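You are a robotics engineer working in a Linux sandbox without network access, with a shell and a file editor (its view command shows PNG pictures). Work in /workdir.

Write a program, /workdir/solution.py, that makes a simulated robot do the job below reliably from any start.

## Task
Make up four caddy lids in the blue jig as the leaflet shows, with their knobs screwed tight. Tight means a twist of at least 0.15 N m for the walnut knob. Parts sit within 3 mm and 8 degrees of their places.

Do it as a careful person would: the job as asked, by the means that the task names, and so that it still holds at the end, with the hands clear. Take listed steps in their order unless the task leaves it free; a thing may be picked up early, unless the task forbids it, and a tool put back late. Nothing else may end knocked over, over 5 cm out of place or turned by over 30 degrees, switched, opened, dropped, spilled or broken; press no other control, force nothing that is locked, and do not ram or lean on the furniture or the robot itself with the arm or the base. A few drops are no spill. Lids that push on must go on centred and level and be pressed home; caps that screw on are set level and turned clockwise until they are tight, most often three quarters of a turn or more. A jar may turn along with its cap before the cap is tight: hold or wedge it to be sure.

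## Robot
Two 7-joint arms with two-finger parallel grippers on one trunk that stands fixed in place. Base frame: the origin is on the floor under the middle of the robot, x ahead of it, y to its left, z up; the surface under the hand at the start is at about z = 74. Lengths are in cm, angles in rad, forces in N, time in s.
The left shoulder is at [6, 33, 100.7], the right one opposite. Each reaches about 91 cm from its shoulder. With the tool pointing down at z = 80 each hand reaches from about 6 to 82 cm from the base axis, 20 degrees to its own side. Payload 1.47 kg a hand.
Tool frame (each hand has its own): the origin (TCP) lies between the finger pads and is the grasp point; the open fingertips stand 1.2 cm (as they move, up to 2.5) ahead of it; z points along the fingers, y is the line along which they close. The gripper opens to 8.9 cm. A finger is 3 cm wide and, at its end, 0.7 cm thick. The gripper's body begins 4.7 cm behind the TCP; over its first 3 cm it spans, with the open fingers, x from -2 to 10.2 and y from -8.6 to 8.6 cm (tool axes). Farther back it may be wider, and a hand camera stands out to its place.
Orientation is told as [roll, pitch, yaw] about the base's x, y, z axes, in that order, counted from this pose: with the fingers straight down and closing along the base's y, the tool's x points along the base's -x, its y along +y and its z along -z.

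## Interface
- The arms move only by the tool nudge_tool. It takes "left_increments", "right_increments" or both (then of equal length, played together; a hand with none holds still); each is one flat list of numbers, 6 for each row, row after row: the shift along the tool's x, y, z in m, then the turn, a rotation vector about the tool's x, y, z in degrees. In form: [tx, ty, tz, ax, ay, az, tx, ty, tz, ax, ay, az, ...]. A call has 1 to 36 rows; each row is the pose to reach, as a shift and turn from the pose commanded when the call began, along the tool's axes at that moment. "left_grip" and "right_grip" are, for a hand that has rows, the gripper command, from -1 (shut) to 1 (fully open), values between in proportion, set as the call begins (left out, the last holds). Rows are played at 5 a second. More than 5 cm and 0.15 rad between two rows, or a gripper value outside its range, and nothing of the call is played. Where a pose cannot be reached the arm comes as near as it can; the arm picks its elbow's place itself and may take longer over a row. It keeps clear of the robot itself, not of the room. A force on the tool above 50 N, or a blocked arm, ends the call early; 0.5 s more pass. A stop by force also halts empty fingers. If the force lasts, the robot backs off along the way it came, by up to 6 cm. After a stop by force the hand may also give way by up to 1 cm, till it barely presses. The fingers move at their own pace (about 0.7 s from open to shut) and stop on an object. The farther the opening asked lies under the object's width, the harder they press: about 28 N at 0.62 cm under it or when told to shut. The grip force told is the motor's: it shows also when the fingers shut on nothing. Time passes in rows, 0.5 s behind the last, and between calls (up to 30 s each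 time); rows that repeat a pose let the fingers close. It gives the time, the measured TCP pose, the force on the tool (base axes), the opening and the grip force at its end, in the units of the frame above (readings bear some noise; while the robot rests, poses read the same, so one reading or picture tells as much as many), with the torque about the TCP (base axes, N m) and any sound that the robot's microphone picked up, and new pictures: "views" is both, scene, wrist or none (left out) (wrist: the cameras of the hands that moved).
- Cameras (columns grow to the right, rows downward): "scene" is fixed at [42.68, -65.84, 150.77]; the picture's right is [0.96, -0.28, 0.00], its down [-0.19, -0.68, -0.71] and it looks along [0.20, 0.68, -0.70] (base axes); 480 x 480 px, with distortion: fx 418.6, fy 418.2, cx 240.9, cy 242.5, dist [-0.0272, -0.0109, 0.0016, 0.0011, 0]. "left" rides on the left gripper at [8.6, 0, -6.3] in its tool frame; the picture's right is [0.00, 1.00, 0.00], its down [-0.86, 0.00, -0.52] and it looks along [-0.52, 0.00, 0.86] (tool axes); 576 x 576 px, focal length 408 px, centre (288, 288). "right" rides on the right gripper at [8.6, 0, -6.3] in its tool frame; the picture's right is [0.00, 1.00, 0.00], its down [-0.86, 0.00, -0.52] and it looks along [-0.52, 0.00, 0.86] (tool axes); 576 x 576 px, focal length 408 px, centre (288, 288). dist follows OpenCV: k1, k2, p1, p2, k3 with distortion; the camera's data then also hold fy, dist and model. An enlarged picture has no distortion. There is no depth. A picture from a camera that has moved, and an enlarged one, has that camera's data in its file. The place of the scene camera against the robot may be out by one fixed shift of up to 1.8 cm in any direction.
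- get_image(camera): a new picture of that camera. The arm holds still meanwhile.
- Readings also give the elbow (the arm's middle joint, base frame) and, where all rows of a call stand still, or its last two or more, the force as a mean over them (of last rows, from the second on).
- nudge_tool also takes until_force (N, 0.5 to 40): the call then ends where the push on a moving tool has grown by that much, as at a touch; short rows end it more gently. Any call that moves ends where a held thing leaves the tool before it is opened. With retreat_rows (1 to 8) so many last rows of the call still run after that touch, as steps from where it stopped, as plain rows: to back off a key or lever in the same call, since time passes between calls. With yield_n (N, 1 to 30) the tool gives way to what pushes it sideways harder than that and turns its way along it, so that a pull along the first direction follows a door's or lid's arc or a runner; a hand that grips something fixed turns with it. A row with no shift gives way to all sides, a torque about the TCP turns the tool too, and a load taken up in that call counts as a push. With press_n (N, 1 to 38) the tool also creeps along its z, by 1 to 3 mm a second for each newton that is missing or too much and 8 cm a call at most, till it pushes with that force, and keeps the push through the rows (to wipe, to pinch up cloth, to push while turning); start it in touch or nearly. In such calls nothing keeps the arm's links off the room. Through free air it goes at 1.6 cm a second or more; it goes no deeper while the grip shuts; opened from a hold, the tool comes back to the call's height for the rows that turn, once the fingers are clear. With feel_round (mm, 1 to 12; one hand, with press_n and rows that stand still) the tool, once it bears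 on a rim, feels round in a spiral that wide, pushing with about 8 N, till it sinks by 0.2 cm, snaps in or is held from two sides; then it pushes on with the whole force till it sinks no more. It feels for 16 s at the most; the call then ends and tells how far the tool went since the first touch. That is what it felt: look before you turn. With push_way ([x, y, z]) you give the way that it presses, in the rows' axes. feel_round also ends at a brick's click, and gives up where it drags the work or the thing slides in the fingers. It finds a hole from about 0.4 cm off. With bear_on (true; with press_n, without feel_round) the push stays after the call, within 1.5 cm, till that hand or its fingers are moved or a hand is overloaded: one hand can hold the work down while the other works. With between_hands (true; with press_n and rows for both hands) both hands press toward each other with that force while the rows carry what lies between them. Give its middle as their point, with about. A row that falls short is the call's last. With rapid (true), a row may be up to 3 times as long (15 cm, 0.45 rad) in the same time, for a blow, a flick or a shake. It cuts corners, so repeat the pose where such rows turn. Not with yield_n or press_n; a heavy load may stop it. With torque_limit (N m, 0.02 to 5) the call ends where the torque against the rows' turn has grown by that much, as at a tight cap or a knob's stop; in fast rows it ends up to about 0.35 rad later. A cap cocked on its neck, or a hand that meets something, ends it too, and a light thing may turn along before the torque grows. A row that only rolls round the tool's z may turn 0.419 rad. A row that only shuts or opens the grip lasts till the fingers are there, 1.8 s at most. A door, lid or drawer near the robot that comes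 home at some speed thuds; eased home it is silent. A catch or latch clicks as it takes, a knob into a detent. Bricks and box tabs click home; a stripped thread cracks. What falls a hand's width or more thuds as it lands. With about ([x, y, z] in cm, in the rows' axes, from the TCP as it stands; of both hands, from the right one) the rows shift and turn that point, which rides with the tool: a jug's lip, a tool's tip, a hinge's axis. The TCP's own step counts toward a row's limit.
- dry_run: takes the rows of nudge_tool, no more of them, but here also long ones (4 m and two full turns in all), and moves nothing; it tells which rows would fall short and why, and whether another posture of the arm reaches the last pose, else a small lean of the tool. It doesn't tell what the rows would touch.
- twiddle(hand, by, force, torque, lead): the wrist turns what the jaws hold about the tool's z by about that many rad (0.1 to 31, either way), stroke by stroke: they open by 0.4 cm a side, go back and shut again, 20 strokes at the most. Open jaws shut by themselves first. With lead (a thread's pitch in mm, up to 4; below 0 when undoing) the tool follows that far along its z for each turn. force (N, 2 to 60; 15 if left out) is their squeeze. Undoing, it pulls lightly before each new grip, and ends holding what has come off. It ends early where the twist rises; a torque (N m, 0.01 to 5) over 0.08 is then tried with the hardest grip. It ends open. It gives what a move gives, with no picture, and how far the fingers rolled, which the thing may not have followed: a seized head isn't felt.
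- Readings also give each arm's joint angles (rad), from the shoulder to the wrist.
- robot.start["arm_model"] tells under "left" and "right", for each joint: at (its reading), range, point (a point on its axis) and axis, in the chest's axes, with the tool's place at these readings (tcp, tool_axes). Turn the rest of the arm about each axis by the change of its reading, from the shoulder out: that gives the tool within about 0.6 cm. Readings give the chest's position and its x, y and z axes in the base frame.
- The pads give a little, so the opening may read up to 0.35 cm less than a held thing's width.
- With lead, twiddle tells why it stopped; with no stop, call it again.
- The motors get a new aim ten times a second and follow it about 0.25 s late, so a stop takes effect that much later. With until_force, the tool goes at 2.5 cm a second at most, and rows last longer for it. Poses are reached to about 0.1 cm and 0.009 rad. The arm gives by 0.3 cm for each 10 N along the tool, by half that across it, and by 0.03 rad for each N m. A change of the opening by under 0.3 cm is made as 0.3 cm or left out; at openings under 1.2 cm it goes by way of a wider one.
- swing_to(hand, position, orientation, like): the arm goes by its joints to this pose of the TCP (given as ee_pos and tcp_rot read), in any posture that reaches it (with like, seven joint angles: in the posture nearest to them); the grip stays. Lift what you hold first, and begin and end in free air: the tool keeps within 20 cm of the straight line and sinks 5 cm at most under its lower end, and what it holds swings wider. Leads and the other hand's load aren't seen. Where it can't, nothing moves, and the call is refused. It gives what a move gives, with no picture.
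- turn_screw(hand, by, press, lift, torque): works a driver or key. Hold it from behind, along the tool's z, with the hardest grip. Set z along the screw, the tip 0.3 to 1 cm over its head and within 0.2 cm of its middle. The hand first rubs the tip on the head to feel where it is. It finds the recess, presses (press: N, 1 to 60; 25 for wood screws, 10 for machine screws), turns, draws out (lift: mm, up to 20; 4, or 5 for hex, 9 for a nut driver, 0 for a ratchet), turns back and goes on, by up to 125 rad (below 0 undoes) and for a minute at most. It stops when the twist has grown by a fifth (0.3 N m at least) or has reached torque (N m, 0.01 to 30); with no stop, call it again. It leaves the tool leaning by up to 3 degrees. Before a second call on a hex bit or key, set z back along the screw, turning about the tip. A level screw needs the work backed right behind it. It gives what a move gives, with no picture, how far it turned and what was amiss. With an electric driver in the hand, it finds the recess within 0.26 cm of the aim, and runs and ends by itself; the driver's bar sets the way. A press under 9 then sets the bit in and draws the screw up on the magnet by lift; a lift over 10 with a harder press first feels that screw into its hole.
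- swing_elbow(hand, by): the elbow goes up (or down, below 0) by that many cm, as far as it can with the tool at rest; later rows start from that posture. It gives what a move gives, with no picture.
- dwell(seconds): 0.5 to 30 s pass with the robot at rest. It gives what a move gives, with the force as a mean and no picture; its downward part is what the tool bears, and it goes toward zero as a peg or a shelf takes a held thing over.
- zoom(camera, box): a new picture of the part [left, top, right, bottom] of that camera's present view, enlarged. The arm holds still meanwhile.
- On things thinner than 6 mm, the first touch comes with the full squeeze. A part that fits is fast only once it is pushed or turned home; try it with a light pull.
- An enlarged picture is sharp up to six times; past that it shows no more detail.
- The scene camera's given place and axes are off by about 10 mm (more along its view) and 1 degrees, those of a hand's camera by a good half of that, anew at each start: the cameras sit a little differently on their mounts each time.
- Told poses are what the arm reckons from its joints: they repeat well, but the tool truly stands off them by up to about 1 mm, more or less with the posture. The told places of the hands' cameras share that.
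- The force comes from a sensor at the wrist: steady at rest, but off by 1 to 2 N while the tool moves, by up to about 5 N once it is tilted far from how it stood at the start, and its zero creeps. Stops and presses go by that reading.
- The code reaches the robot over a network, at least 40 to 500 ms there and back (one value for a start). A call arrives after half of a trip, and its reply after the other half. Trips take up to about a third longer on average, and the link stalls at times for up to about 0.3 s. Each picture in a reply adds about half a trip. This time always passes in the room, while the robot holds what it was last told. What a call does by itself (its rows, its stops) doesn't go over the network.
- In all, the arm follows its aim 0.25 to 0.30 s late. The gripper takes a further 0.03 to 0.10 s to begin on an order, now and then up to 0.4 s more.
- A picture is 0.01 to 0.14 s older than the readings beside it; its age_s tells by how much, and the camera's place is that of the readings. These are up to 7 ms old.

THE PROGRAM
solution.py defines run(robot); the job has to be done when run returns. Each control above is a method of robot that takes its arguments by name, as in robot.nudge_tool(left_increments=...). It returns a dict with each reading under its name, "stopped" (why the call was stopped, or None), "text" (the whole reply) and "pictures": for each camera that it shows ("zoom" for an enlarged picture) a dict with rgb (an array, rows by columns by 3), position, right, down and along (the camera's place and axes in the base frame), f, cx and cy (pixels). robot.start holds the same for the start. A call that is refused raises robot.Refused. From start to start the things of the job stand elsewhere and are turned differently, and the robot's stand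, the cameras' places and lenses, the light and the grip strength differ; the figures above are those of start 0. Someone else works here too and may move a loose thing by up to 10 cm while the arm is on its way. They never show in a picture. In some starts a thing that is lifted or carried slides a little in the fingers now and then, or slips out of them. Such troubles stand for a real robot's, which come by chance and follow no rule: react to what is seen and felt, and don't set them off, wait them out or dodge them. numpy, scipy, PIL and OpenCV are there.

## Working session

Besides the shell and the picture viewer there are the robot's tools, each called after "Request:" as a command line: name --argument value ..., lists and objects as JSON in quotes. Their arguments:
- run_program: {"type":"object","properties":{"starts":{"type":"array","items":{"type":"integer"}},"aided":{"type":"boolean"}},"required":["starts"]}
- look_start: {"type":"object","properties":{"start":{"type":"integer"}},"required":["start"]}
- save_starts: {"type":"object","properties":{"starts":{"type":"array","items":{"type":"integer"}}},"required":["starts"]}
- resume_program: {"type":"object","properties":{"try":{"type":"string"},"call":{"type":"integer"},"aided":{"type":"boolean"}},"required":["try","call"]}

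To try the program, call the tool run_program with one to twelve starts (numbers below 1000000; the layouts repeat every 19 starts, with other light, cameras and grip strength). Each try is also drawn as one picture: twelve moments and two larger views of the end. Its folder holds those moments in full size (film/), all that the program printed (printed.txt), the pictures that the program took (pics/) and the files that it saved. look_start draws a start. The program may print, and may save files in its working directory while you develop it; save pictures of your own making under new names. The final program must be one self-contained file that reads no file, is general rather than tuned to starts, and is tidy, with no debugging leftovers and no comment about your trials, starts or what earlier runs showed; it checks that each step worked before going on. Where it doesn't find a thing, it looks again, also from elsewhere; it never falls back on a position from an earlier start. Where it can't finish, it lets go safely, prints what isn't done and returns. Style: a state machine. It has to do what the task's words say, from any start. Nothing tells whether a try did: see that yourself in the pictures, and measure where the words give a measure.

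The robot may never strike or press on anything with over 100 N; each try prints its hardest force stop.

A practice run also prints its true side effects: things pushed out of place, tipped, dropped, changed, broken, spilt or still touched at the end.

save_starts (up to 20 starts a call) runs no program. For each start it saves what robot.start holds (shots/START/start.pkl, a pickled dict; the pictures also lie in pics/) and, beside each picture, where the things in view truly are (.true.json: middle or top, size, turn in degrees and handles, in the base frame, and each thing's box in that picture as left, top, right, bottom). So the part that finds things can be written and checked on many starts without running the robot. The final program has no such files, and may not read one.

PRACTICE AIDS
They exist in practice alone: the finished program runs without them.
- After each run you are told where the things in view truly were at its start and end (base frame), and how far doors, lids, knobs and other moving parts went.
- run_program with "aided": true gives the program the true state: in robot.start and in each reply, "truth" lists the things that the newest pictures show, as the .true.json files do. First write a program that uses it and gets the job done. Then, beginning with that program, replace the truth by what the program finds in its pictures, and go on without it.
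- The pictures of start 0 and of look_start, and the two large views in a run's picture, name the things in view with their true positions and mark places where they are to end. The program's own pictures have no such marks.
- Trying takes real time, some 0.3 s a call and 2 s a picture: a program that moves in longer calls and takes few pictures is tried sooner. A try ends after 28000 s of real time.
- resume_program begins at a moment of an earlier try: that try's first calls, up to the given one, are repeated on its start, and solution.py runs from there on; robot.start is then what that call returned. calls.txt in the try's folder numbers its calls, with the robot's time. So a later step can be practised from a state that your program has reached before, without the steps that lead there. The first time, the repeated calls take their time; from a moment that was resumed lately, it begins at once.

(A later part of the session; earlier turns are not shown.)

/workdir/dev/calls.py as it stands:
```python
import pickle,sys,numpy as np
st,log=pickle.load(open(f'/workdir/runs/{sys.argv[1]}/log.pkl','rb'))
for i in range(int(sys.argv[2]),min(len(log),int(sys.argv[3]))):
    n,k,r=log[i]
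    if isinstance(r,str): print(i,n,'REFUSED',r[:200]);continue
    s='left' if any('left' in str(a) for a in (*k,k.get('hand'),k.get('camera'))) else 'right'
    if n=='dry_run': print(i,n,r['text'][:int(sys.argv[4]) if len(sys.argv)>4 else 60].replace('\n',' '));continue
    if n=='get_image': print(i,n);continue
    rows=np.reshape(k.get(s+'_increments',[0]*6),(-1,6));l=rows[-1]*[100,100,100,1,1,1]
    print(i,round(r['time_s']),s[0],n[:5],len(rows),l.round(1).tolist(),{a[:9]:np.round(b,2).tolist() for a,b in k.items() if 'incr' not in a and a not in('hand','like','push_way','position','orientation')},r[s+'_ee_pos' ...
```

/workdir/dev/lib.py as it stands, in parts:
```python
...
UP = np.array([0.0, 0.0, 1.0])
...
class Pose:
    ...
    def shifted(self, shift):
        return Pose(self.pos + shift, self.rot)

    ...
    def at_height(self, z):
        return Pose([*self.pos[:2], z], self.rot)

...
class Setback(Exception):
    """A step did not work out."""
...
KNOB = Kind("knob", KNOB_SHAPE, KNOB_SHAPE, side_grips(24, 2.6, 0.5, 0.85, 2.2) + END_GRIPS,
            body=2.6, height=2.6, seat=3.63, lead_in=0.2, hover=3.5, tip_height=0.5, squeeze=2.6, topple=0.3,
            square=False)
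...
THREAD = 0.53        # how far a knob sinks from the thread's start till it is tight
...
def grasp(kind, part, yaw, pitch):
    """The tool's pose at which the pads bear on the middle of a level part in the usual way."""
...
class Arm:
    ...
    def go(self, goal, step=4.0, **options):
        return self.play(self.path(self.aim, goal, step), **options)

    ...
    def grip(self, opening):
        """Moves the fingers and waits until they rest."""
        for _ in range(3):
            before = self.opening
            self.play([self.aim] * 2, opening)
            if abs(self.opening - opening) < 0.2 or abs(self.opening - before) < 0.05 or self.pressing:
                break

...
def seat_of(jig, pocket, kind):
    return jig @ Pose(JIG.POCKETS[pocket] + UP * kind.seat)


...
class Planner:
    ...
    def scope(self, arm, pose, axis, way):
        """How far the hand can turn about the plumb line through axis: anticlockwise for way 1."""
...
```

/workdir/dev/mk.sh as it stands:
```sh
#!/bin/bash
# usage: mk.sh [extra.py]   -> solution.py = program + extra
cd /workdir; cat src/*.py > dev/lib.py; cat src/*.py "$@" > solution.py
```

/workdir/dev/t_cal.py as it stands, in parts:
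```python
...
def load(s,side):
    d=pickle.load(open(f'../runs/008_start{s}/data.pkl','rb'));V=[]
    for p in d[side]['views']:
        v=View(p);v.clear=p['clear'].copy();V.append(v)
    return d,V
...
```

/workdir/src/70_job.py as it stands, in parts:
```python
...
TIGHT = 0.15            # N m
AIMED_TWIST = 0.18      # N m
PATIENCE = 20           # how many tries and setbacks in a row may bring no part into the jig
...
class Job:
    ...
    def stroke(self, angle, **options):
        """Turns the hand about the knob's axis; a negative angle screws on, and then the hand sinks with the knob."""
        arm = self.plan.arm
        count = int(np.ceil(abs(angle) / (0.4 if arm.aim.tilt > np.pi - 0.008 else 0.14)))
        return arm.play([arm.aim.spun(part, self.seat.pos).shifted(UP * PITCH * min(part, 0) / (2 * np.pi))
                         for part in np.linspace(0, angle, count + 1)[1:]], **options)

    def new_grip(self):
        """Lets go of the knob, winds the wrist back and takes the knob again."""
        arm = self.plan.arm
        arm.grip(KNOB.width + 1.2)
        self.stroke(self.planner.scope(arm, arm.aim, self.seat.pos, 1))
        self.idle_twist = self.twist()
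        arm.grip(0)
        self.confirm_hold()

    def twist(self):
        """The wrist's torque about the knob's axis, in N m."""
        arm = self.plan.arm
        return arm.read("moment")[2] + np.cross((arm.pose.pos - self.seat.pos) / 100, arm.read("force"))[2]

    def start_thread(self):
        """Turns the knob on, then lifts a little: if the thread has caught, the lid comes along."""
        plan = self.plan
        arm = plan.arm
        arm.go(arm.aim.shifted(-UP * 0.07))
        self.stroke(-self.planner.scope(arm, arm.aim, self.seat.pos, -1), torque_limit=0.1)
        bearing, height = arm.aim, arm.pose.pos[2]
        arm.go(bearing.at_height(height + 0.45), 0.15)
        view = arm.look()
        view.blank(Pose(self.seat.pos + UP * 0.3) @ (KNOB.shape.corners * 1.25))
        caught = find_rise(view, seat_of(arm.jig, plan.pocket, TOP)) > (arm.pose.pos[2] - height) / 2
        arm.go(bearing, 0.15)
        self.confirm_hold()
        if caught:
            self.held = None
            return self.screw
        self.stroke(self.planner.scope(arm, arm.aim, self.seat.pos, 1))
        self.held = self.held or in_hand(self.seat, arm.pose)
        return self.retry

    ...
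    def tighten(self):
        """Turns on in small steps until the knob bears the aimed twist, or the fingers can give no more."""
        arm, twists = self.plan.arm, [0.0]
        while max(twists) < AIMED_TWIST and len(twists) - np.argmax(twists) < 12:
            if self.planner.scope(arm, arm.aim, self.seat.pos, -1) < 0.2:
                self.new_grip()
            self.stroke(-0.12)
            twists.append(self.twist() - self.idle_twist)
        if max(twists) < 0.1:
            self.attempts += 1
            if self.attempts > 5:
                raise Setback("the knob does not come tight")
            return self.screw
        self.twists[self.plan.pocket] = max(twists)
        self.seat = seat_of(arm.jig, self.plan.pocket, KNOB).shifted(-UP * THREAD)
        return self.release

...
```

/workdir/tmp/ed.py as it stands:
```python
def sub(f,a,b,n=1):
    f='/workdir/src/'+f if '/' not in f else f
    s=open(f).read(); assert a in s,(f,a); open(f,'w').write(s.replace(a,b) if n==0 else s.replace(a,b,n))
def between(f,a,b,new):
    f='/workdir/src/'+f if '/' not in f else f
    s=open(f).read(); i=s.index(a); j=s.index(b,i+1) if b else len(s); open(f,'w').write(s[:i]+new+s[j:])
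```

View /workdir/runs/011_start0/film.png

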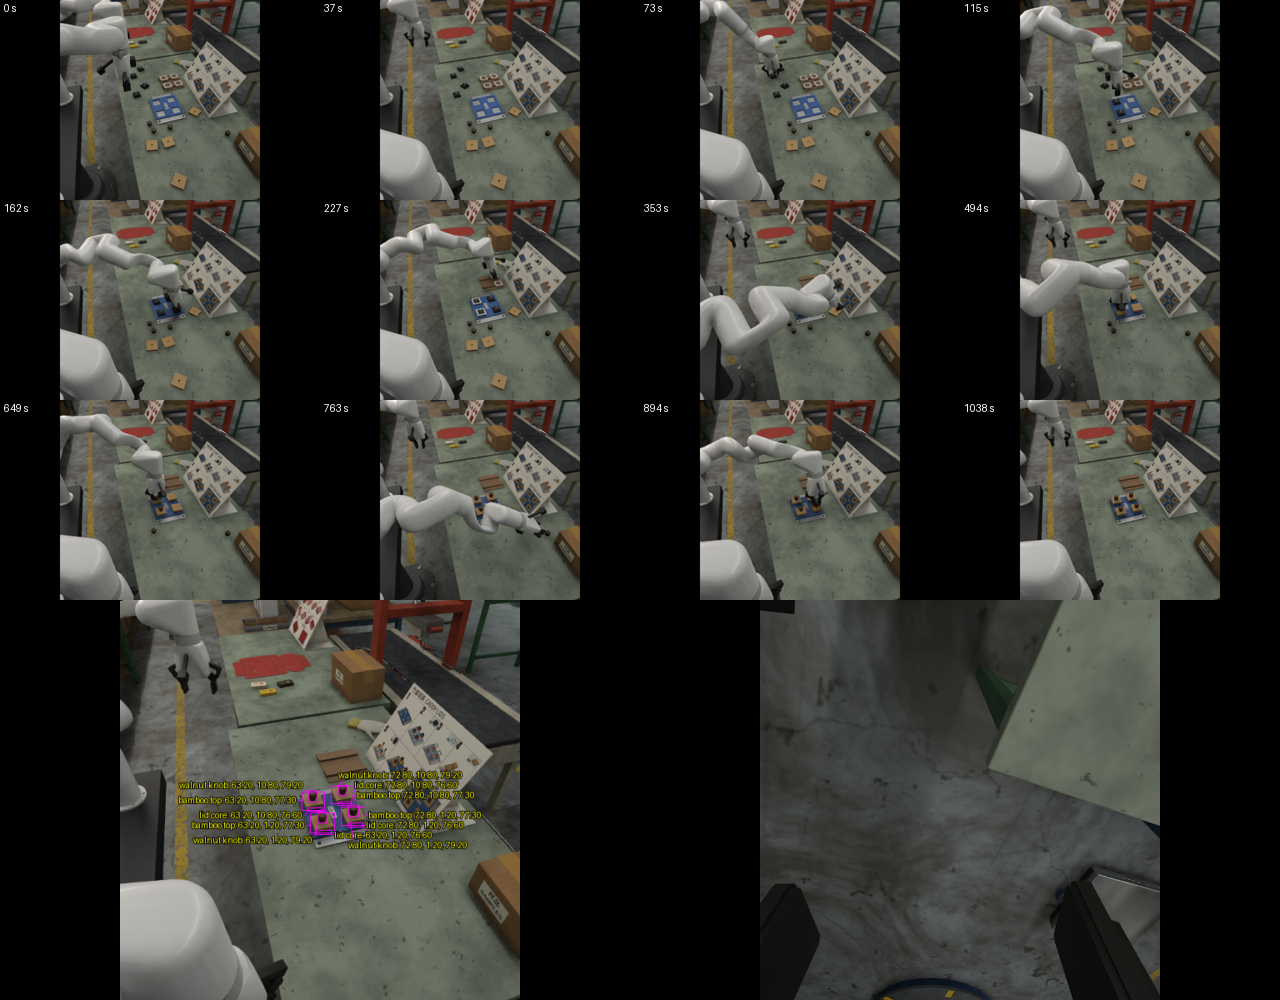

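```bash
cd /workdir && python dev/calls.py 011_start0 439 452 | cut -c1-230; echo; python dev/calls.py 011_start0 496 522 | cut -c1-200; echo;  python dev/calls.py 011_start0 359 367 | cut -c1-200
```

```text
439 824 l nudge 6 [0.0, 0.1, 2.7, -0.1, 3.2, 0.2] {'until_for': 8} [72.06, 1.01, 82.44] -165 F [0.6, 0.5, -1.1] M 0.0 w 2.55 27.6 
440 826 l nudge 9 [-0.4, -0.0, 1.2, -0.0, -0.0, 0.0] {'until_for': 3} [72.13, 1.01, 81.78] -165 F [0.7, 0.5, -0.9] M -0.01 w 2.55 27.8 stopped in row 7 (left hand): the force on the tool changed by as much
441 827 l nudge 1 [-0.0, -0.0, 0.1, 0.0, 0.0, 0.0] {} [72.13, 1.01, 81.78] -165 F [0.2, 0.9, 0.4] M -0.01 w 2.55 28.1 
442 831 l nudge 14 [0.7, -0.9, 0.3, -34.0, -0.2, 103.4] {'torque_li': 0.1} [72.73, 2.06, 81.78] 86 F [4.3, -1.0, 0.5] M 0.02 w 2.55 28.0 
443 833 l nudge 4 [0.2, 0.0, -0.5, 0.0, 0.0, 0.0] {} [72.71, 2.07, 81.93] 86 F [4.5, -0.9, -3.4] M 0.04 w 2.55 28.4 
444 get_image
445 835 l nudge 4 [-0.1, 0.0, 0.4, -0.0, -0.0, -0.0] {} [72.7, 2.06, 81.8] 86 F [4.0, -0.7, 0.9] M 0.03 w 2.55 28.0 
446 837 l nudge 2 [0.0, 0.0, 0.0, 0.0, 0.0, 0.0] {'left_grip': -0.15} [72.71, 2.05, 81.79] 86 F [0.5, 0.6, -1.4] M -0.01 w 3.77 0.1 
447 841 l nudge 18 [1.2, 0.3, 0.4, 43.2, 0.2, -130.6] {} [72.33, 0.79, 81.74] -136 F [0.5, 0.5, -1.5] M 0.01 w 3.77 0.2 
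448 843 l nudge 2 [0.0, 0.0, 0.0, 0.0, 0.0, 0.0] {'left_grip': -1.0} [72.34, 0.8, 81.74] -136 F [0.8, 0.6, -0.5] M 0.01 w 2.55 28.4 
449 847 l nudge 18 [1.1, -0.7, 0.4, -43.0, -0.2, 130.6] {'torque_li': 0.1} [72.71, 2.03, 81.79] 86 F [3.4, -0.6, 1.4] M 0.03 w 2.55 27.8 
450 848 l nudge 2 [0.0, 0.0, 0.0, 0.0, 0.0, 0.0] {'left_grip': -0.15} [72.65, 2.05, 81.67] 86 F [0.7, 0.2, -1.1] M -0.02 w 3.85 0.0 
451 854 l nudge 18 [1.2, 0.3, 0.4, 42.9, 0.3, -130.7] {} [72.32, 0.85, 81.71] -136 F [0.3, 0.2, -0.8] M 0.01 w 3.85 0.1 

496 981 l nudge 2 [0.0, 0.0, 0.0, 0.0, 0.0, 0.0] {'left_grip': -1.0} [72.31, 0.83, 81.27] -136 F [1.0, 0.4, -1.1] M 0.02 w 2.55 27.8 
497 986 l nudge 18 [1.0, -0.5, 0.4, -43.4, 0.4, 130.5] {'torque_li': 0.1} [72.77, 1.98, 81.29] 86 F [1.3, -1.2, 0.2] M -0.01 w 2.55 28.2 
498 987 l nudge 2 [0.0, 0.0, 0.0, 0.0, 0.0, 0.0] {'left_grip': -0.15} [72.76, 2.02, 81.24] 86 F [0.8, 0.3, -1.2] M -0.03 w 3.77 0.1 
499 991 l nudge 18 [1.1, 0.4, 0.4, 43.2, -0.5, -130.5] {} [72.29, 0.84, 81.21] -136 F [1.0, 0.1, -1.3] M 0.03 w 3.77 0.0 
500 993 l nudge 2 [0.0, 0.0, 0.0, 0.0, 0.0, 0.0] {'left_grip': -1.0} [72.34, 0.84, 81.25] -136 F [0.6, 0.8, -1.4] M 0.0 w 2.55 28.1 
501 995 l nudge 18 [1.1, -0.5, 0.4, -43.3, 0.6, 130.5] {'torque_li': 0.1} [72.11, 1.35, 81.25] 171 F [0.9, 0.3, -1.5] M -0.04 w 2.55 28.0 stopped in row 8 (left hand): the torque grew by the amount as
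502 996 l nudge 1 [-0.0, -0.1, -0.0, -2.2, 0.0, 6.5] {} [72.12, 1.39, 81.25] 164 F [0.8, 0.1, -1.3] M 0.06 w 2.55 27.7 
503 997 l nudge 1 [-0.0, -0.1, -0.0, -2.2, 0.0, 6.5] {} [72.14, 1.48, 81.26] 158 F [1.1, 0.3, -1.1] M 0.07 w 2.55 28.3 
504 998 l nudge 1 [-0.0, -0.1, -0.0, -2.2, 0.0, 6.5] {} [72.19, 1.56, 81.26] 151 F [1.1, -0.8, -1.6] M 0.04 w 2.55 28.0 
505 999 l nudge 1 [-0.0, -0.1, -0.0, -2.2, 0.0, 6.5] {} [72.21, 1.63, 81.26] 144 F [0.9, -1.3, -1.1] M 0.07 w 2.55 28.1 
506 1000 l nudge 1 [-0.0, -0.1, -0.0, -2.2, 0.0, 6.5] {} [72.24, 1.72, 81.28] 137 F [1.1, -1.0, -1.1] M 0.05 w 2.55 27.7 
507 1001 l nudge 1 [-0.0, -0.1, -0.0, -2.2, 0.0, 6.5] {} [72.28, 1.77, 81.28] 130 F [1.1, 0.1, -1.2] M 0.11 w 2.55 28.2 
508 1002 l nudge 1 [-0.0, -0.1, -0.0, -2.2, 0.0, 6.5] {} [72.33, 1.83, 81.29] 123 F [0.7, -0.5, -1.4] M 0.12 w 2.55 27.9 
509 1003 l nudge 1 [-0.0, -0.1, -0.0, -2.2, 0.0, 6.5] {} [72.43, 1.9, 81.27] 116 F [0.9, 0.0, -0.9] M 0.15 w 2.55 28.2 
510 1004 l nudge 1 [-0.0, -0.1, 0.0, -2.2, 0.0, 6.5] {} [72.5, 1.92, 81.27] 110 F [0.5, 0.8, 0.3] M 0.17 w 2.55 28.1 
511 1005 l nudge 1 [-0.0, -0.1, 0.0, -2.2, 0.0, 6.5] {} [72.57, 1.97, 81.26] 103 F [0.9, 0.7, 0.7] M 0.22 w 2.55 27.8 
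512 1006 l nudge 1 [-0.0, -0.1, 0.0, -2.2, 0.0, 6.5] {} [72.64, 2.0, 81.29] 96 F [1.5, 1.0, 0.7] M 0.22 w 2.55 28.1 
513 1007 l nudge 1 [-0.0, -0.1, 0.0, -2.2, 0.0, 6.5] {} [72.72, 2.04, 81.27] 89 F [1.5, 1.8, -0.4] M 0.17 w 2.6 28.1 
514 1008 l nudge 2 [0.0, 0.0, 0.0, 0.0, 0.0, 0.0] {'left_grip': -0.15} [72.65, 2.02, 81.18] 89 F [0.8, 0.4, -1.4] M -0.02 w 3.77 0.1 
515 1012 l nudge 18 [1.1, 0.3, 0.4, 43.5, -0.3, -130.5] {} [72.35, 0.79, 81.24] -134 F [1.3, 0.6, -1.0] M 0.04 w 3.77 0.1 
516 1014 l nudge 2 [0.0, 0.0, 0.0, 0.0, 0.0, 0.0] {'left_grip': -1.0} [72.34, 0.78, 81.27] -134 F [0.9, 0.8, -1.0] M 0.02 w 2.6 27.8 
517 1015 l nudge 1 [-0.0, -0.1, 0.0, -2.2, 0.0, 6.5] {} [72.33, 0.9, 81.27] -140 F [3.0, 0.5, -1.1] M 0.12 w 2.6 28.3 
518 1016 l nudge 1 [-0.0, -0.1, 0.0, -2.2, 0.0, 6.5] {} [72.22, 0.9, 81.24] -147 F [2.6, -0.3, -1.2] M 0.16 w 2.55 27.8 
519 1016 l nudge 1 [-0.0, -0.1, 0.0, -2.2, 0.0, 6.5] {} [72.22, 0.97, 81.23] -154 F [1.7, -0.4, -1.4] M 0.27 w 2.55 27.8 
520 1018 l nudge 2 [0.0, 0.0, 0.0, 0.0, 0.0, 0.0] {'left_grip': -0.16} [72.18, 0.97, 81.2] -154 F [0.8, 0.4, -1.3] M 0.0 w 3.77 0.1 
521 1020 l nudge 6 [0.8, -0.0, -7.9, 0.0, 0.0, 0.0] {} [70.57, 0.22, 88.86] -154 F [0.5, 0.2, -1.2] M 0.02 w 3.77 0.0 

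359 671 l nudge 6 [-0.1, 0.2, 2.8, -0.1, 0.0, 0.1] {'until_for': 8} [72.71, 10.88, 82.17] -105 F [0.2, 0.3, -0.7] M 0.0 w 2.55 28.3 
360 673 l nudge 9 [-0.0, 0.0, 1.3, 0.1, -0.0, -0.0] {'until_for': 3} [72.75, 10.88, 81.47] -105 F [0.3, 0.0, 0.2] M 0.01 w 2.55 27.9 stopped in row 8 (left hand): the force on the tool changed by as m
361 674 l nudge 1 [-0.0, -0.0, 0.1, 0.0, 0.0, 0.0] {} [72.75, 10.87, 81.47] -105 F [0.2, 0.1, 1.5] M 0.01 w 2.55 27.9 
362 678 l nudge 11 [0.1, 0.0, 0.1, 0.2, 0.7, -113.6] {'torque_li': 0.1} [72.8, 10.9, 81.42] 9 F [0.1, -1.7, 1.9] M 0.02 w 2.55 28.4 
363 679 l nudge 4 [0.0, 0.0, -0.5, 0.0, 0.0, 0.0] {} [72.77, 10.92, 81.7] 9 F [1.1, -2.5, -1.9] M 0.02 w 2.55 27.4 
364 get_image
365 681 l nudge 4 [-0.0, 0.0, 0.5, -0.1, -0.0, 0.0] {} [72.79, 10.92, 81.41] 9 F [-0.3, -1.8, 0.7] M 0.0 w 2.55 28.3 
366 682 l nudge 2 [0.0, 0.0, 0.0, 0.0, 0.0, 0.0] {'left_grip': -0.15} [72.83, 11.0, 81.32] 9 F [0.5, 0.2, -0.6] M 0.0 w 3.8 0.1 
```

```bash
cd /workdir && cut -c1-150 runs/011_start5/trace.txt | grep  "choose\|!!\|search\|inspect\|rise\|screw\|tighten\|astray\|cpu\|recover" | head -70
```

```text
    68 #52-52 choose core [51.07 39.55 73.98] left cost 0.0 pitch 0 swing 99>124 pocket 0 
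   113 #68-68 choose core [28.96  8.32 73.97] left cost 0.5 pitch 0 swing 68>42 pocket 1 
   138 #83-83 choose core [32.64 40.93 73.97] left cost 0.8 pitch 0 swing 193>221 pocket 2 
   169 #101-101 choose core [31.83 -4.85 73.99] right cost 0.3 pitch 0 swing 244>213 pocket 3 
   200 #118-118 choose seal [51.4  25.83 75.5 ] left cost 0.2 pitch 0 swing 183>214 pocket 0 
   231 #135-135 choose seal [50.49 16.9  75.5 ] left cost 0.2 pitch 0 swing 194>221 pocket 2 
   255 #150-150 choose seal [59.32 25.03 75.5 ] left cost 0.2 pitch 0 swing 183>222 pocket 1 
   303 #172-172 choose seal [58.41 16.11 75.5 ] left cost 0.5 pitch 0 swing 192>228 pocket 3 
   329 #187-187 choose top [63.14 -6.62 73.98] left cost 0.1 pitch 0 swing 98>131 pocket 2 
   356 #202-202 choose top [ 49.9  -24.67  73.97] right cost 0.0 pitch 0 swing 286>303 pocket 3 
   391 #222-222 choose top [ 63.13 -22.77  73.97] right cost 0.0 pitch 0 swing 292>306 pocket 0 
   417 #237-237 choose top [ 39.04 -26.15  73.97] right cost 0.2 pitch 0 swing 225>207 pocket 1 
   441 #252-252 choose knob [ 51.22 -42.62  74.  ] right cost 0.0 pitch 0 swing 63>102 pocket 1 cpu 6
           find_rise 0.37
   580 #269-300 screw  
   586 #300-305 tighten {1: 0.181} 
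   589 #308-308 choose knob [ 35.44 -17.37  74.02] right cost 0.2 pitch 0 swing 43>51 pocket 0 
           find_rise 0.39
   756 #328-363 screw  
   762 #363-369 tighten {1: 0.181, 0: 0.197} 
   766 #372-372 choose knob [ 35.48 -38.05  73.99] right cost 0.5 pitch 0 swing 50>93 pocket 3 
           find_rise 0.39
   908 #389-421 screw  
   913 #421-426 tighten {1: 0.181, 0: 0.197, 3: 0.186} 
   916 #429-429 choose knob [ 77.59 -26.95  73.98] right cost 8.8 pitch 0 swing 319>322 pocket None 
           find_astray at [ 64.2 -25.6  75.5] -> [ 64.32 -25.56  74.06] tilt 1 merit 0.48
   960 #444-456 inspect [4, 4, 3, 4] [0, 0, 0, 1] leads [] 
   960 #456-456 choose knob [ 64.37 -25.55  73.98] right cost 0.1 pitch 0 swing 67>102 pocket 2 
           find_rise 0.48
  1113 #473-507 screw  
  1117 #507-511 tighten {1: 0.181, 0: 0.197, 3: 0.186, 2: 0.229} 
  1134 #514-526 inspect [4, 4, 4, 4] [0, 0, 0, 0] leads [] 
```

```bash
cd /workdir && python dev/calls.py 011_start0 384 396 | cut -c1-170; echo; python dev/calls.py 011_start5 296 306 | cut -c1-170; python - <<'EOF'
import pickle,numpy as np
st,log=pickle.load(open('/workdir/runs/011_start5/log.pkl','rb'))
print(log[297][2]['text'][:1500])
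print([k for k in log[297][2]])
EOF
```

```text
384 728 l nudge 2 [0.0, 0.0, 0.0, 0.0, 0.0, 0.0] {'left_grip': -1.0} [72.79, 10.93, 81.02] -48 F [0.0, 0.1, -0.4] M 0.01 w 2.6 27.5 
385 732 l nudge 14 [0.0, 0.0, 0.1, 0.3, 0.0, -56.3] {'torque_li': 0.1} [72.8, 10.91, 80.95] 9 F [-0.6, -2.4, -0.6] M 0.02 w 2.6 27.6 
386 733 l nudge 2 [0.0, 0.0, 0.0, 0.0, 0.0, 0.0] {'left_grip': -0.15} [72.82, 11.02, 80.96] 9 F [0.5, 0.4, -0.9] M 0.01 w 3.85 0.0 
387 736 l nudge 14 [0.0, -0.0, 0.0, -0.3, 0.0, 56.3] {} [72.75, 10.91, 80.96] -47 F [0.4, 0.1, -0.6] M 0.0 w 3.85 0.1 
388 738 l nudge 2 [0.0, 0.0, 0.0, 0.0, 0.0, 0.0] {'left_grip': -1.0} [72.75, 10.93, 80.98] -47 F [0.2, 0.0, -0.4] M 0.0 w 2.55 28.4 
389 741 l nudge 14 [0.0, 0.0, 0.1, 0.3, -0.0, -56.3] {'torque_li': 0.1} [72.74, 10.88, 80.98] 126 F [1.4, -1.0, 0.2] M -0.08 w 2.55 27.5 stopped in row 10 (left hand): th
390 742 l nudge 1 [-0.0, 0.0, 0.0, -0.0, 0.0, 6.9] {} [72.75, 10.87, 80.99] 120 F [0.4, -0.8, -0.2] M 0.12 w 2.55 28.2 
391 743 l nudge 1 [-0.0, 0.0, 0.0, -0.0, 0.0, 6.9] {} [72.72, 10.88, 81.0] 113 F [2.6, -0.5, -0.7] M 0.1 w 2.55 28.4 
392 744 l nudge 1 [-0.0, 0.0, 0.0, -0.1, 0.0, 6.9] {} [72.73, 10.9, 81.01] 106 F [3.2, -0.7, -0.4] M 0.14 w 2.55 28.3 
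393 745 l nudge 1 [-0.0, 0.0, 0.0, -0.1, 0.0, 6.9] {} [72.7, 10.91, 81.02] 99 F [2.7, -0.8, -0.8] M 0.15 w 2.55 28.0 
394 746 l nudge 1 [-0.0, 0.0, 0.0, -0.1, 0.0, 6.9] {} [72.71, 10.93, 81.02] 93 F [2.9, -0.6, -1.0] M 0.18 w 2.52 28.7 
395 747 l nudge 2 [0.0, 0.0, 0.0, 0.0, 0.0, 0.0] {'left_grip': -0.16} [72.69, 10.92, 80.98] 92 F [1.0, 0.2, -0.9] M 0.0 w 3.72 0.0 

296 570 r nudge 36 [0.1, -0.0, 0.0, -0.2, -0.7, 72.3] {} [52.92, -8.85, 80.93] -16 F [0.0, 0.2, 0.1] M -0.01 w 3.84 0.0 
297 571 r nudge 2 [-0.0, 0.0, 0.0, 0.1, 0.2, -16.0] {} [53.01, -8.82, 80.83] 0 F [0.3, 0.0, 0.3] M -0.01 w 3.84 0.0 
298 572 r nudge 2 [0.0, 0.0, 0.0, 0.0, 0.0, 0.0] {'right_gri': -1.0} [52.95, -8.85, 80.87] 0 F [0.4, 0.1, -0.1] M -0.01 w 2.52 28.2 
299 580 r nudge 36 [-0.0, 0.1, 0.1, 0.1, 0.8, -72.3] {'torque_li': 0.1} [52.79, -8.73, 80.88] 162 F [-0.8, -0.8, -0.1] M -0.06 w 2.52 28.7 stopped in row 26 (right hand):
300 581 r nudge 1 [0.0, -0.0, 0.0, -0.0, -0.1, 6.9] {} [52.79, -8.74, 80.89] 155 F [-1.2, -1.6, 0.5] M 0.1 w 2.52 27.6 
301 582 r nudge 1 [0.0, -0.0, 0.0, -0.0, -0.1, 6.9] {} [52.79, -8.74, 80.88] 149 F [-1.0, -2.1, 1.2] M 0.1 w 2.52 28.2 
302 583 r nudge 1 [0.0, -0.0, 0.0, -0.0, -0.1, 6.9] {} [52.8, -8.74, 80.87] 142 F [-1.3, -2.1, 0.3] M 0.11 w 2.52 27.4 
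303 584 r nudge 1 [0.0, -0.0, 0.0, -0.0, -0.1, 6.9] {} [52.81, -8.73, 80.87] 135 F [-1.0, -2.0, 0.5] M 0.14 w 2.52 27.3 
304 586 r nudge 1 [0.0, -0.0, 0.0, -0.0, -0.1, 6.9] {} [52.82, -8.71, 80.87] 128 F [0.0, -1.0, -0.1] M 0.17 w 2.52 27.9 
305 587 r nudge 2 [0.0, 0.0, 0.0, 0.0, 0.0, 0.0] {'right_gri': -0.16} [52.81, -8.71, 80.87] 127 F [0.1, 0.6, 0.2] M -0.01 w 3.72 0.1 
time_s: 570.8
left_ee_pos: [36.03, 49.81, 100.09]
left_tcp_rot: [0.002, -0.005, 1.218]
left_force: [-0.6, -0.1, -0.5]
left_moment: [0.03, -0.09, 0.0]
left_width: 6.76
left_grip_force: 0.0
left_joint angles: [-0.168, -0.473, -0.29, 2.374, -0.143, 1.225, -2.302]
left_elbow: [-3.0, 33.0, 129.1]
right_ee_pos: [53.01, -8.82, 80.83]
right_tcp_rot: [0.012, 0.0, 0.002]
right_force: [0.3, 0.0, 0.3]
right_moment: [0.0, 0.06, -0.01]
right_width: 3.84
right_grip_force: 0.0
right_joint angles: [-0.052, 0.471, 0.56, 1.988, -0.339, 0.77, -2.44]
right_elbow: [23.4, -31.11, 124.81]
right joints allow a turn about the tool's z of: [6.283, -1.047]
chest position: [0.0, -0.01, 100.68]
chest axes: [[1.0, 0.0, 0.0], [0.0, 1.0, 0.0], [0.0, 0.0, 1.0]]
['stopped', 'text', 'time_s', 'left_ee_pos', 'left_tcp_rot', 'left_force', 'left_moment', 'left_width', 'left_grip_force', 'left_joint angles', 'left_elbow', 'right_ee_pos', 'right_tcp_rot', 'right_force', 'right_moment', 'right_width', 'right_grip_force', 'right_joint angles', 'right_elbow', "right joints allow a turn about the tool's z of", 'chest position', 'chest axes', 'pictures']
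```

```bash
cd /workdir && PYTHONPATH=tmp python - <<'EOF'
from ed import *
f='70_job.py'
sub(f,'AIMED_TWIST = 0.18 ','AIMED_TWIST = 0.19 ')
sub(f,'bearing.at_height(height + 0.45)','bearing.at_height(height + 0.55)')
sub(f,'''        if caught:
            self.held = None
            return self.screw
''','''        if caught:
            self.held = None
            arm.grip(KNOB.width + 1.2)
            arm.go(grasp(KNOB, self.seat, arm.aim.yaw, plan.pitch))
            return self.screw
''')
sub(f,'''        self.idle_twist = self.twist()
''','''        self.idle_twist = (self.idle_twist + self.twist()) / 2
''')
between(f,'''        arm, twists = self.plan.arm, [0.0]''','''        self.seat = seat_of(arm.jig, self.plan.pocket, KNOB).shifted(-UP * THREAD)''','''        arm, twists, borne = self.plan.arm, [0.0, 0.0], [0.0]
        while max(borne) < AIMED_TWIST and len(borne) - np.argmax(borne) < 12:
            if self.planner.scope(arm, arm.aim, self.seat.pos, -1) < 0.2:
                self.new_grip()
            self.stroke(-0.12)
            twists.append(self.twist() - self.idle_twist)
            borne.append(np.mean(twists[-3:]))
        if max(borne) < 0.1:
            self.attempts += 1
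            if self.attempts > 5:
                raise Setback("the knob does not come tight")
            return self.screw
        self.twists[self.plan.pocket] = max(borne)
''')
EOF
dev/mk.sh dev/wrap.py; sed -n '/255 #150/,/303 #172/p' runs/011_start5/trace.txt
```

```text
   255 #150-150 choose seal [59.32 25.03 75.5 ] left cost 0.2 pitch 0 swing 183>222 pocket 1 
   259 #150-153 approach [59.42 24.89 75.52] 
   266 #153-156 take w 5.08 f 22.1 held [0.   0.   1.87] 
   270 #156-159 carry  
           find_held seal [ 0.55 -0.03 -0.52] [ 0.04  2.8  -0.91] 0.59
           find_seated core [-0.05 -0.05 -0.01] [-0.01  0.08  0.03] 0.78
   270 #159-160 align w 5.08 seat [-0.05 -0.05 -0.01] 
   290 #160-163 insert h -0.40 off [-0.37  0.12] F [-0.5 -0.2  0.5] 
   290 #163-163 retry  
   293 #163-166 carry  
           find_held seal [-0.4   0.05  0.76] [-0.13 -8.4   0.97] 0.96
           find_seated core [-0.02  0.04  0.03] [0.09 0.16 0.36] 0.74
   293 #166-167 align w 5.08 seat [-0.02  0.04  0.03] 
   300 #167-169 insert h 0.11 off [ 0.03 -0.04] F [-0.7  0.2 -0.1] 
           find_seated seal [-0.1   0.01  0.07] [-0.57  0.62  0.03] 1.00
   303 #169-172 release  
   303 #172-172 choose seal [58.41 16.11 75.5 ] left cost 0.5 pitch 0 swing 192>228 pocket 3 
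```

Request:
run_program --starts '[7,23,1,2,3,6,8,9]'

```text
start 7: the program ran to its end; ended at 959 s after 550 calls; force stops 0; side effects: none; picture: runs/012_start7/film.png
truly, at the start (base frame, cm): lid core middle [83.1, 16.9, 75.8], turned -20.0 degrees; lid seal middle [62.5, 20.6, 75.7], turned -82.0 degrees; bamboo top middle [79.2, -38.8, 74.6], turned -166.0 degrees; lid core middle [69.8, 33.0, 75.8], turned -40.0 degrees; lid seal middle [63.8, 11.7, 75.7], turned -82.0 degrees; bamboo top middle [77.6, -6.7, 74.6], turned -173.0 degrees; lid core middle [48.0, -9.0, 75.8], turned -52.0 degrees; lid seal middle [70.4, 21.8, 75.7], turned -82.0 degrees; bamboo top middle [77.9, 2.1, 74.6], turned 7.0 degrees; lid core middle [56.5, 33.6, 75.8], turned -153.0 degrees; lid seal middle [71.7, 12.8, 75.7], turned -82.0 degrees; bamboo top middle [56.7, -45.2, 74.6], turned -109.0 degrees; walnut knob middle [58.8, -55.4, 75.3], turned -59.0 degrees; walnut knob middle [75.5, -30.3, 75.3], turned -45.0 degrees; walnut knob middle [47.1, -23.8, 75.3], turned 91.0 degrees; walnut knob middle [69.0, -33.1, 75.3], turned -93.0 degrees
truly, at the end (base frame, cm): lid core middle [67.8, -4.2, 76.6], turned -1.0 degrees; lid seal middle [58.2, -4.2, 76.4], turned -92.0 degrees; lid core middle [58.2, -13.8, 76.6], turned -1.0 degrees; lid seal middle [67.8, -13.8, 76.4], turned -92.0 degrees; bamboo top middle [58.2, -13.8, 77.3], turned 178.0 degrees; lid core middle [67.8, -13.8, 76.6], turned -91.0 degrees; lid seal middle [67.8, -4.2, 76.4], turned -92.0 degrees; bamboo top middle [67.8, -13.8, 77.3], turned -3.0 degrees; lid core middle [58.2, -4.2, 76.6], turned 179.0 degrees; lid seal middle [58.2, -13.8, 76.4], turned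 -91.0 degrees; walnut knob middle [67.8, -4.2, 79.2], turned -109.0 degrees; tea brick middle [59.0, 78.0, 74.9], turned -89.0 degrees
insert: the core is not in the left hand
carry: the left hand did not arrive: stopped in row 9 (left hand): the held thing left the tool; the commanded pose is now the measured one
All four lids are made up and tight.
The knob of lid 1 bore 0.197 N m.
The knob of lid 2 bore 0.215 N m.
The knob of lid 3 bore 0.202 N m.
The knob of lid 4 bore 0.196 N m.
sim 959 s, real 1202 s, 550 calls, kdir/runs/012_start7

start 23: the program ran to its end; ended at 1488 s after 722 calls; force stops 0; side effects: none; picture: runs/012_start23/film.png
truly, at the start (base frame, cm): lid core middle [37.7, 26.1, 75.8], turned -20.0 degrees; lid seal middle [54.2, 34.9, 75.7], turned -96.0 degrees; bamboo top middle [51.6, -12.3, 74.6], turned -83.0 degrees; lid core middle [73.6, 13.6, 75.8], turned -152.0 degrees; lid seal middle [53.3, 25.9, 75.7], turned -96.0 degrees; bamboo top middle [43.2, 3.2, 74.6], turned -171.0 degrees; lid core middle [72.7, 26.8, 75.8], turned 83.0 degrees; lid seal middle [62.1, 34.1, 75.7], turned -96.0 degrees; bamboo top middle [40.3, -10.0, 74.6], turned -38.0 degrees; lid core middle [53.4, 44.4, 75.8], turned 162.0 degrees; lid seal middle [61.2, 25.1, 75.7], turned -96.0 degrees; bamboo top middle [64.1, -16.1, 74.6], turned 103.0 degrees; walnut knob middle [70.3, 2.4, 75.3], turned 59.0 degrees; walnut knob middle [74.3, -18.0, 75.3], turned -179.0 degrees; walnut knob middle [45.1, 10.4, 75.3], turned 16.0 degrees; walnut knob middle [53.3, -32.0, 75.3], turned -83.0 degrees
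truly, at the end (base frame, cm): walnut knob middle [69.7, -13.0, 75.3], turned -106.0 degrees; seal board middle [57.8, 30.0, 74.7], turned -96.0 degrees
carry: the top is not in the right hand
carry: the right hand did not arrive: stopped in row 4 (right hand): the held thing left the tool; the commanded pose is now the measured one
take: the knob is not in the left hand
Not done: knob of lid 1
The knob of lid 2 bore 0.208 N m.
The knob of lid 3 bore 0.223 N m.
The knob of lid 4 bore 0.194 N m.
sim 1488 s, real 1819 s, 722 calls, dir/runs/012_start23

start 1: the program ran to its end; ended at 1068 s after 480 calls; force stops 0; side effects: none; picture: runs/012_start1/film.png
truly, at the start (base frame, cm): lid core middle [44.5, 4.9, 75.8], turned -179.0 degrees; lid seal middle [56.6, 30.3, 75.7], turned -88.0 degrees; bamboo top middle [77.2, 2.6, 74.6], turned 99.0 degrees; lid core middle [75.4, 15.3, 75.8], turned 48.0 degrees; lid seal middle [56.9, 21.3, 75.7], turned -88.0 degrees; bamboo top middle [65.5, -18.4, 74.6], turned 53.0 degrees; lid core middle [72.8, 41.7, 75.8], turned -12.0 degrees; lid seal middle [64.6, 30.6, 75.7], turned -88.0 degrees; bamboo top middle [80.5, -25.9, 74.6], turned -74.0 degrees; lid core middle [44.0, 16.9, 75.8], turned 147.0 degrees; lid seal middle [64.9, 21.6, 75.7], turned -88.0 degrees; bamboo top middle [52.8, -20.1, 74.6], turned -141.0 degrees; walnut knob middle [45.0, -4.7, 75.3], turned -71.0 degrees; walnut knob middle [49.8, 10.7, 75.3], turned 105.0 degrees; walnut knob middle [48.1, -27.3, 75.3], turned -108.0 degrees; walnut knob middle [64.0, -31.4, 75.3], turned -66.0 degrees
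truly, at the end (base frame, cm): lid core middle [58.3, 5.7, 76.6], turned 180.0 degrees; bamboo top middle [67.8, 5.8, 77.3], turned 87.0 degrees; lid core middle [67.8, -3.8, 76.6], turned -1.0 degrees; bamboo top middle [58.3, 5.7, 77.3], turned 89.0 degrees; lid core middle [58.2, -3.8, 76.6], turned 0.0 degrees; bamboo top middle [67.8, -3.8, 77.3], turned -92.0 degrees; lid core middle [67.8, 5.8, 76.6], turned 179.0 degrees; bamboo top middle [58.3, -3.9, 77.3], turned 179.0 degrees; walnut knob middle [67.8, -3.8, 79.2], turned 92.0 degrees; walnut knob middle [67.8, 5.8, 79.2], turned -95.0 degrees; walnut knob middle [58.3, 5.7, 79.2], turned 9.0 degrees; walnut knob middle [58.2, -3.8, 79.2], turned 99.0 degrees; seal board middle [60.7, 26.0, 74.7], turned -88.0 degrees
approach: the left hand did not arrive: the arm fell short
All four lids are made up and tight.
The knob of lid 1 bore 0.190 N m.
The knob of lid 2 bore 0.200 N m.
The knob of lid 3 bore 0.201 N m.
The knob of lid 4 bore 0.193 N m.
sim 1068 s, real 1363 s, 480 calls, kdir/runs/012_start1

start 2: the program ran to its end; ended at 968 s after 524 calls; force stops 0; side effects: none; picture: runs/012_start2/film.png
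truly, at the start (base frame, cm): lid core middle [49.8, -0.8, 75.8], turned -163.0 degrees; lid seal middle [66.4, 24.6, 75.7], turned -88.0 degrees; bamboo top middle [76.2, -43.0, 74.6], turned -133.0 degrees; lid core middle [60.6, 35.5, 75.8], turned 93.0 degrees; lid seal middle [66.7, 15.6, 75.7], turned -88.0 degrees; bamboo top middle [48.2, -27.5, 74.6], turned -53.0 degrees; lid core middle [49.2, 12.2, 75.8], turned 51.0 degrees; lid seal middle [74.4, 24.8, 75.7], turned -88.0 degrees; bamboo top middle [51.1, -37.6, 74.6], turned -108.0 degrees; lid core middle [70.2, 35.1, 75.8], turned 150.0 degrees; lid seal middle [74.7, 15.8, 75.7], turned -88.0 degrees; bamboo top middle [60.0, -44.1, 74.6], turned 13.0 degrees; walnut knob middle [76.4, -10.0, 75.3], turned -56.0 degrees; walnut knob middle [72.8, -18.2, 75.3], turned 44.0 degrees; walnut knob middle [49.8, -15.2, 75.3], turned 92.0 degrees; walnut knob middle [62.8, -29.3, 75.3], turned 40.0 degrees
truly, at the end (base frame, cm): lid core middle [67.8, -8.8, 76.6], turned 179.0 degrees; lid seal middle [58.2, -8.8, 76.4], turned -92.0 degrees; bamboo top middle [67.8, 0.9, 77.3], turned -92.0 degrees; lid core middle [58.2, -8.8, 76.6], turned 89.0 degrees; lid seal middle [58.3, 0.8, 76.4], turned -91.0 degrees; bamboo top middle [67.8, -8.8, 77.3], turned -2.0 degrees; lid core middle [67.8, 0.8, 76.6], turned 90.0 degrees; lid seal middle [67.9, 0.8, 76.4], turned -91.0 degrees; bamboo top middle [58.2, 0.8, 77.3], turned -91.0 degrees; lid core middle [58.2, 0.8, 76.6], turned -180.0 degrees; lid seal middle [67.8, -8.8, 76.4], turned -92.0 degrees; walnut knob middle [67.8, 0.8, 79.2], turned 161.0 degrees; walnut knob middle [58.2, -8.8, 79.2], turned -157.0 degrees; walnut knob middle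 [58.2, 0.8, 79.2], turned -103.0 degrees; walnut knob middle [67.8, -8.8, 79.2], turned -162.0 degrees
All four lids are made up and tight.
The knob of lid 1 bore 0.217 N m.
The knob of lid 2 bore 0.197 N m.
The knob of lid 3 bore 0.204 N m.
The knob of lid 4 bore 0.216 N m.
sim 968 s, real 1286 s, 524 calls, kdir/runs/012_start2

start 3: the program ran to its end; ended at 1042 s after 533 calls; force stops 0; side effects: none; picture: runs/012_start3/film.png
truly, at the start (base frame, cm): lid core middle [47.9, 3.0, 75.8], turned -135.0 degrees; lid seal middle [64.0, 33.2, 75.7], turned -92.0 degrees; bamboo top middle [82.0, -30.2, 74.6], turned -172.0 degrees; lid core middle [62.6, 45.0, 75.8], turned 101.0 degrees; lid seal middle [63.7, 24.2, 75.7], turned -92.0 degrees; bamboo top middle [44.8, -21.4, 74.6], turned 120.0 degrees; lid core middle [45.5, 20.9, 75.8], turned -144.0 degrees; lid seal middle [72.0, 32.9, 75.7], turned -92.0 degrees; bamboo top middle [62.9, -41.8, 74.6], turned 91.0 degrees; lid core middle [51.1, 35.1, 75.8], turned -10.0 degrees; lid seal middle [71.7, 23.9, 75.7], turned -92.0 degrees; bamboo top middle [69.5, -19.0, 74.6], turned -123.0 degrees; walnut knob middle [55.0, 21.9, 75.3], turned -165.0 degrees; walnut knob middle [53.0, -19.0, 75.3], turned -36.0 degrees; walnut knob middle [70.1, -32.5, 75.3], turned 36.0 degrees; walnut knob middle [77.9, -15.9, 75.3], turned -175.0 degrees
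truly, at the end (base frame, cm): lid core middle [67.8, -3.8, 76.6], turned 180.0 degrees; bamboo top middle [67.8, 5.8, 77.3], turned 177.0 degrees; lid seal middle [58.2, 5.8, 76.4], turned -91.0 degrees; bamboo top middle [58.2, -3.8, 77.3], turned 88.0 degrees; lid core middle [58.2, 5.8, 76.6], turned 179.0 degrees; bamboo top middle [67.8, -3.9, 77.3], turned 89.0 degrees; lid core middle [58.2, -3.8, 76.6], turned -1.0 degrees; lid seal middle [58.2, -3.8, 76.4], turned -93.0 degrees; bamboo top middle [58.2, 5.8, 77.3], turned -92.0 degrees; walnut knob middle [67.8, 5.8, 79.2], turned -9.0 degrees; walnut knob middle [67.8, -3.8, 79.2], turned 121.0 degrees; walnut knob middle [58.2, 5.8, 79.2], turned -159.0 degrees; walnut knob middle [58.2, -3.8, 79.2], turned 56.0 degrees
take: the top is not in the right hand
All four lids are made up and tight.
The knob of lid 1 bore 0.209 N m.
The knob of lid 2 bore 0.190 N m.
The knob of lid 3 bore 0.194 N m.
The knob of lid 4 bore 0.212 N m.
sim 1042 s, real 1412 s, 533 calls, kdir/runs/012_start3

start 6: the program ran to its end; ended at 961 s after 549 calls; force stops 0; side effects: none; picture: runs/012_start6/film.png
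truly, at the start (base frame, cm): lid core middle [68.4, 42.3, 75.8], turned 70.0 degrees; lid seal middle [59.0, 28.2, 75.7], turned -89.0 degrees; bamboo top middle [51.2, -20.7, 74.6], turned 67.0 degrees; lid core middle [53.0, 38.8, 75.8], turned 92.0 degrees; lid seal middle [59.2, 19.2, 75.7], turned -89.0 degrees; bamboo top middle [40.9, -9.2, 74.6], turned 114.0 degrees; lid core middle [38.4, 29.7, 75.8], turned 113.0 degrees; lid seal middle [67.0, 28.4, 75.7], turned -89.0 degrees; bamboo top middle [68.5, -19.9, 74.6], turned 72.0 degrees; lid core middle [51.3, 48.2, 75.8], turned 104.0 degrees; lid seal middle [67.2, 19.4, 75.7], turned -89.0 degrees; bamboo top middle [57.0, -32.6, 74.6], turned 97.0 degrees; walnut knob middle [39.1, 6.5, 75.3], turned -30.0 degrees; walnut knob middle [75.5, -31.9, 75.3], turned -84.0 degrees; walnut knob middle [38.6, -36.5, 75.3], turned 111.0 degrees; walnut knob middle [61.0, -18.3, 75.3], turned 123.0 degrees
truly, at the end (base frame, cm): lid core middle [53.2, 5.8, 76.6], turned 89.0 degrees; bamboo top middle [62.8, -3.8, 77.3], turned 88.0 degrees; bamboo top middle [53.2, 5.8, 77.3], turned 88.0 degrees; lid core middle [62.8, -3.8, 76.6], turned 89.0 degrees; bamboo top middle [53.2, -3.8, 77.3], turned 89.0 degrees; lid core middle [53.2, -3.8, 76.6], turned 90.0 degrees; bamboo top middle [62.9, 5.7, 77.3], turned 89.0 degrees; walnut knob middle [62.9, 5.7, 79.2], turned 133.0 degrees; walnut knob middle [53.2, 5.8, 79.2], turned 66.0 degrees; walnut knob middle [53.2, -3.8, 79.2], turned -88.0 degrees; walnut knob middle [62.8, -3.8, 79.2], turned -59.0 degrees
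carry: the left hand did not arrive: stopped in row 14 (left hand): the held thing left the tool; the commanded pose is now the measured one
take: the knob is not in the right hand
All four lids are made up and tight.
The knob of lid 1 bore 0.201 N m.
The knob of lid 2 bore 0.213 N m.
The knob of lid 3 bore 0.206 N m.
The knob of lid 4 bore 0.202 N m.
sim 961 s, real 1195 s, 549 calls, kdir/runs/012_start6

start 8: the program ran to its end; ended at 988 s after 587 calls; force stops 0; side effects: none; picture: runs/012_start8/film.png
truly, at the start (base frame, cm): lid core middle [43.6, 17.3, 75.8], turned -21.0 degrees; lid seal middle [57.9, 30.4, 75.7], turned -79.0 degrees; bamboo top middle [48.2, -22.4, 74.6], turned -19.0 degrees; lid core middle [40.1, 9.8, 75.8], turned 140.0 degrees; lid seal middle [59.6, 21.6, 75.7], turned -79.0 degrees; bamboo top middle [46.1, -32.1, 74.6], turned 67.0 degrees; lid core middle [45.3, 32.0, 75.8], turned 120.0 degrees; lid seal middle [65.8, 31.9, 75.7], turned -79.0 degrees; bamboo top middle [69.9, -13.4, 74.6], turned 20.0 degrees; lid core middle [50.0, 46.0, 75.8], turned -116.0 degrees; lid seal middle [67.5, 23.1, 75.7], turned -79.0 degrees; bamboo top middle [58.6, -26.5, 74.6], turned -160.0 degrees; walnut knob middle [75.5, -28.1, 75.3], turned -126.0 degrees; walnut knob middle [43.1, 1.7, 75.3], turned -154.0 degrees; walnut knob middle [55.1, -16.8, 75.3], turned 120.0 degrees; walnut knob middle [72.5, -23.1, 75.3], turned -166.0 degrees
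truly, at the end (base frame, cm): lid core middle [62.8, -3.9, 76.6], turned 0.0 degrees; lid seal middle [53.3, -3.8, 76.4], turned -91.0 degrees; bamboo top middle [62.9, 5.7, 77.3], turned 0.0 degrees; lid core middle [62.8, 5.8, 76.6], turned 180.0 degrees; lid seal middle [62.8, -3.9, 76.4], turned -90.0 degrees; bamboo top middle [46.1, -32.1, 74.6], turned 67.0 degrees; lid core middle [53.2, 5.7, 76.6], turned 90.0 degrees; lid seal middle [53.2, 5.7, 76.4], turned -90.0 degrees; bamboo top middle [69.9, -13.4, 74.6], turned 20.0 degrees; lid core middle [53.2, -3.9, 76.6], turned -90.0 degrees; lid seal middle [62.8, 5.8, 76.4], turned -90.0 degrees; bamboo top middle [58.7, -23.5, 74.6], turned 48.0 degrees; walnut knob middle [75.5, -28.1, 75.3], turned -126.0 degrees; walnut knob middle [43.1, 1.7, 75.3], turned -154.0 degrees; walnut knob middle [55.1, -16.8, 75.3], turned 120.0 degrees; walnut knob middle [72.5, -23.1, 75.3], turned -166.0 degrees
carry: the right hand did not arrive: stopped in row 8 (right hand): the held thing left the tool; the commanded pose is now the measured one
retry: the top does not go in
carry: the right hand did not arrive: stopped in row 17 (right hand): the held thing left the tool; the commanded pose is now the measured one
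carry: the top is not in the right hand
take: the top is not in the right hand
Not done: knob of lid 1, top of lid 2, knob of lid 2, top of lid 3, knob of lid 3, top of lid 4, knob of lid 4
sim 988 s, real 1289 s, 587 calls, kdir/runs/012_start8

start 9: the program ran to its end; ended at 964 s after 495 calls; force stops 0; side effects: none; picture: runs/012_start9/film.png
truly, at the start (base frame, cm): lid core middle [33.0, 5.5, 75.8], turned -49.0 degrees; lid seal middle [54.4, 18.2, 75.7], turned -99.0 degrees; bamboo top middle [41.1, -32.7, 74.6], turned 131.0 degrees; lid core middle [48.5, 30.8, 75.8], turned 178.0 degrees; lid seal middle [52.9, 9.3, 75.7], turned -99.0 degrees; bamboo top middle [36.0, -14.1, 74.6], turned 171.0 degrees; lid core middle [70.5, 11.4, 75.8], turned -6.0 degrees; lid seal middle [62.3, 16.9, 75.7], turned -99.0 degrees; bamboo top middle [68.6, -11.3, 74.6], turned 120.0 degrees; lid core middle [39.7, 12.7, 75.8], turned -179.0 degrees; lid seal middle [60.8, 8.0, 75.7], turned -99.0 degrees; bamboo top middle [39.0, -50.3, 74.6], turned -52.0 degrees; walnut knob middle [66.4, -27.6, 75.3], turned 102.0 degrees; walnut knob middle [38.5, -3.5, 75.3], turned -18.0 degrees; walnut knob middle [62.8, -35.6, 75.3], turned -77.0 degrees; walnut knob middle [75.5, -32.2, 75.3], turned 18.0 degrees
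truly, at the end (base frame, cm): lid core middle [57.8, -4.2, 76.6], turned -91.0 degrees; lid seal middle [48.3, -4.3, 76.4], turned -91.0 degrees; lid core middle [48.2, -13.9, 76.6], turned 180.0 degrees; lid seal middle [57.8, -13.8, 76.4], turned -91.0 degrees; bamboo top middle [57.8, -13.8, 77.3], turned 178.0 degrees; lid core middle [57.8, -13.8, 76.6], turned -1.0 degrees; lid seal middle [57.8, -4.2, 76.4], turned -92.0 degrees; lid core middle [48.2, -4.2, 76.6], turned -180.0 degrees; walnut knob middle [57.8, -13.8, 79.2], turned -22.0 degrees; tea brick middle [49.0, 78.0, 74.9], turned -89.0 degrees
take: the knob is not in the right hand
All four lids are made up and tight.
The knob of lid 1 bore 0.201 N m.
The knob of lid 2 bore 0.204 N m.
The knob of lid 3 bore 0.191 N m.
The knob of lid 4 bore 0.205 N m.
sim 964 s, real 1245 s, 495 calls, kdir/runs/012_start9
```

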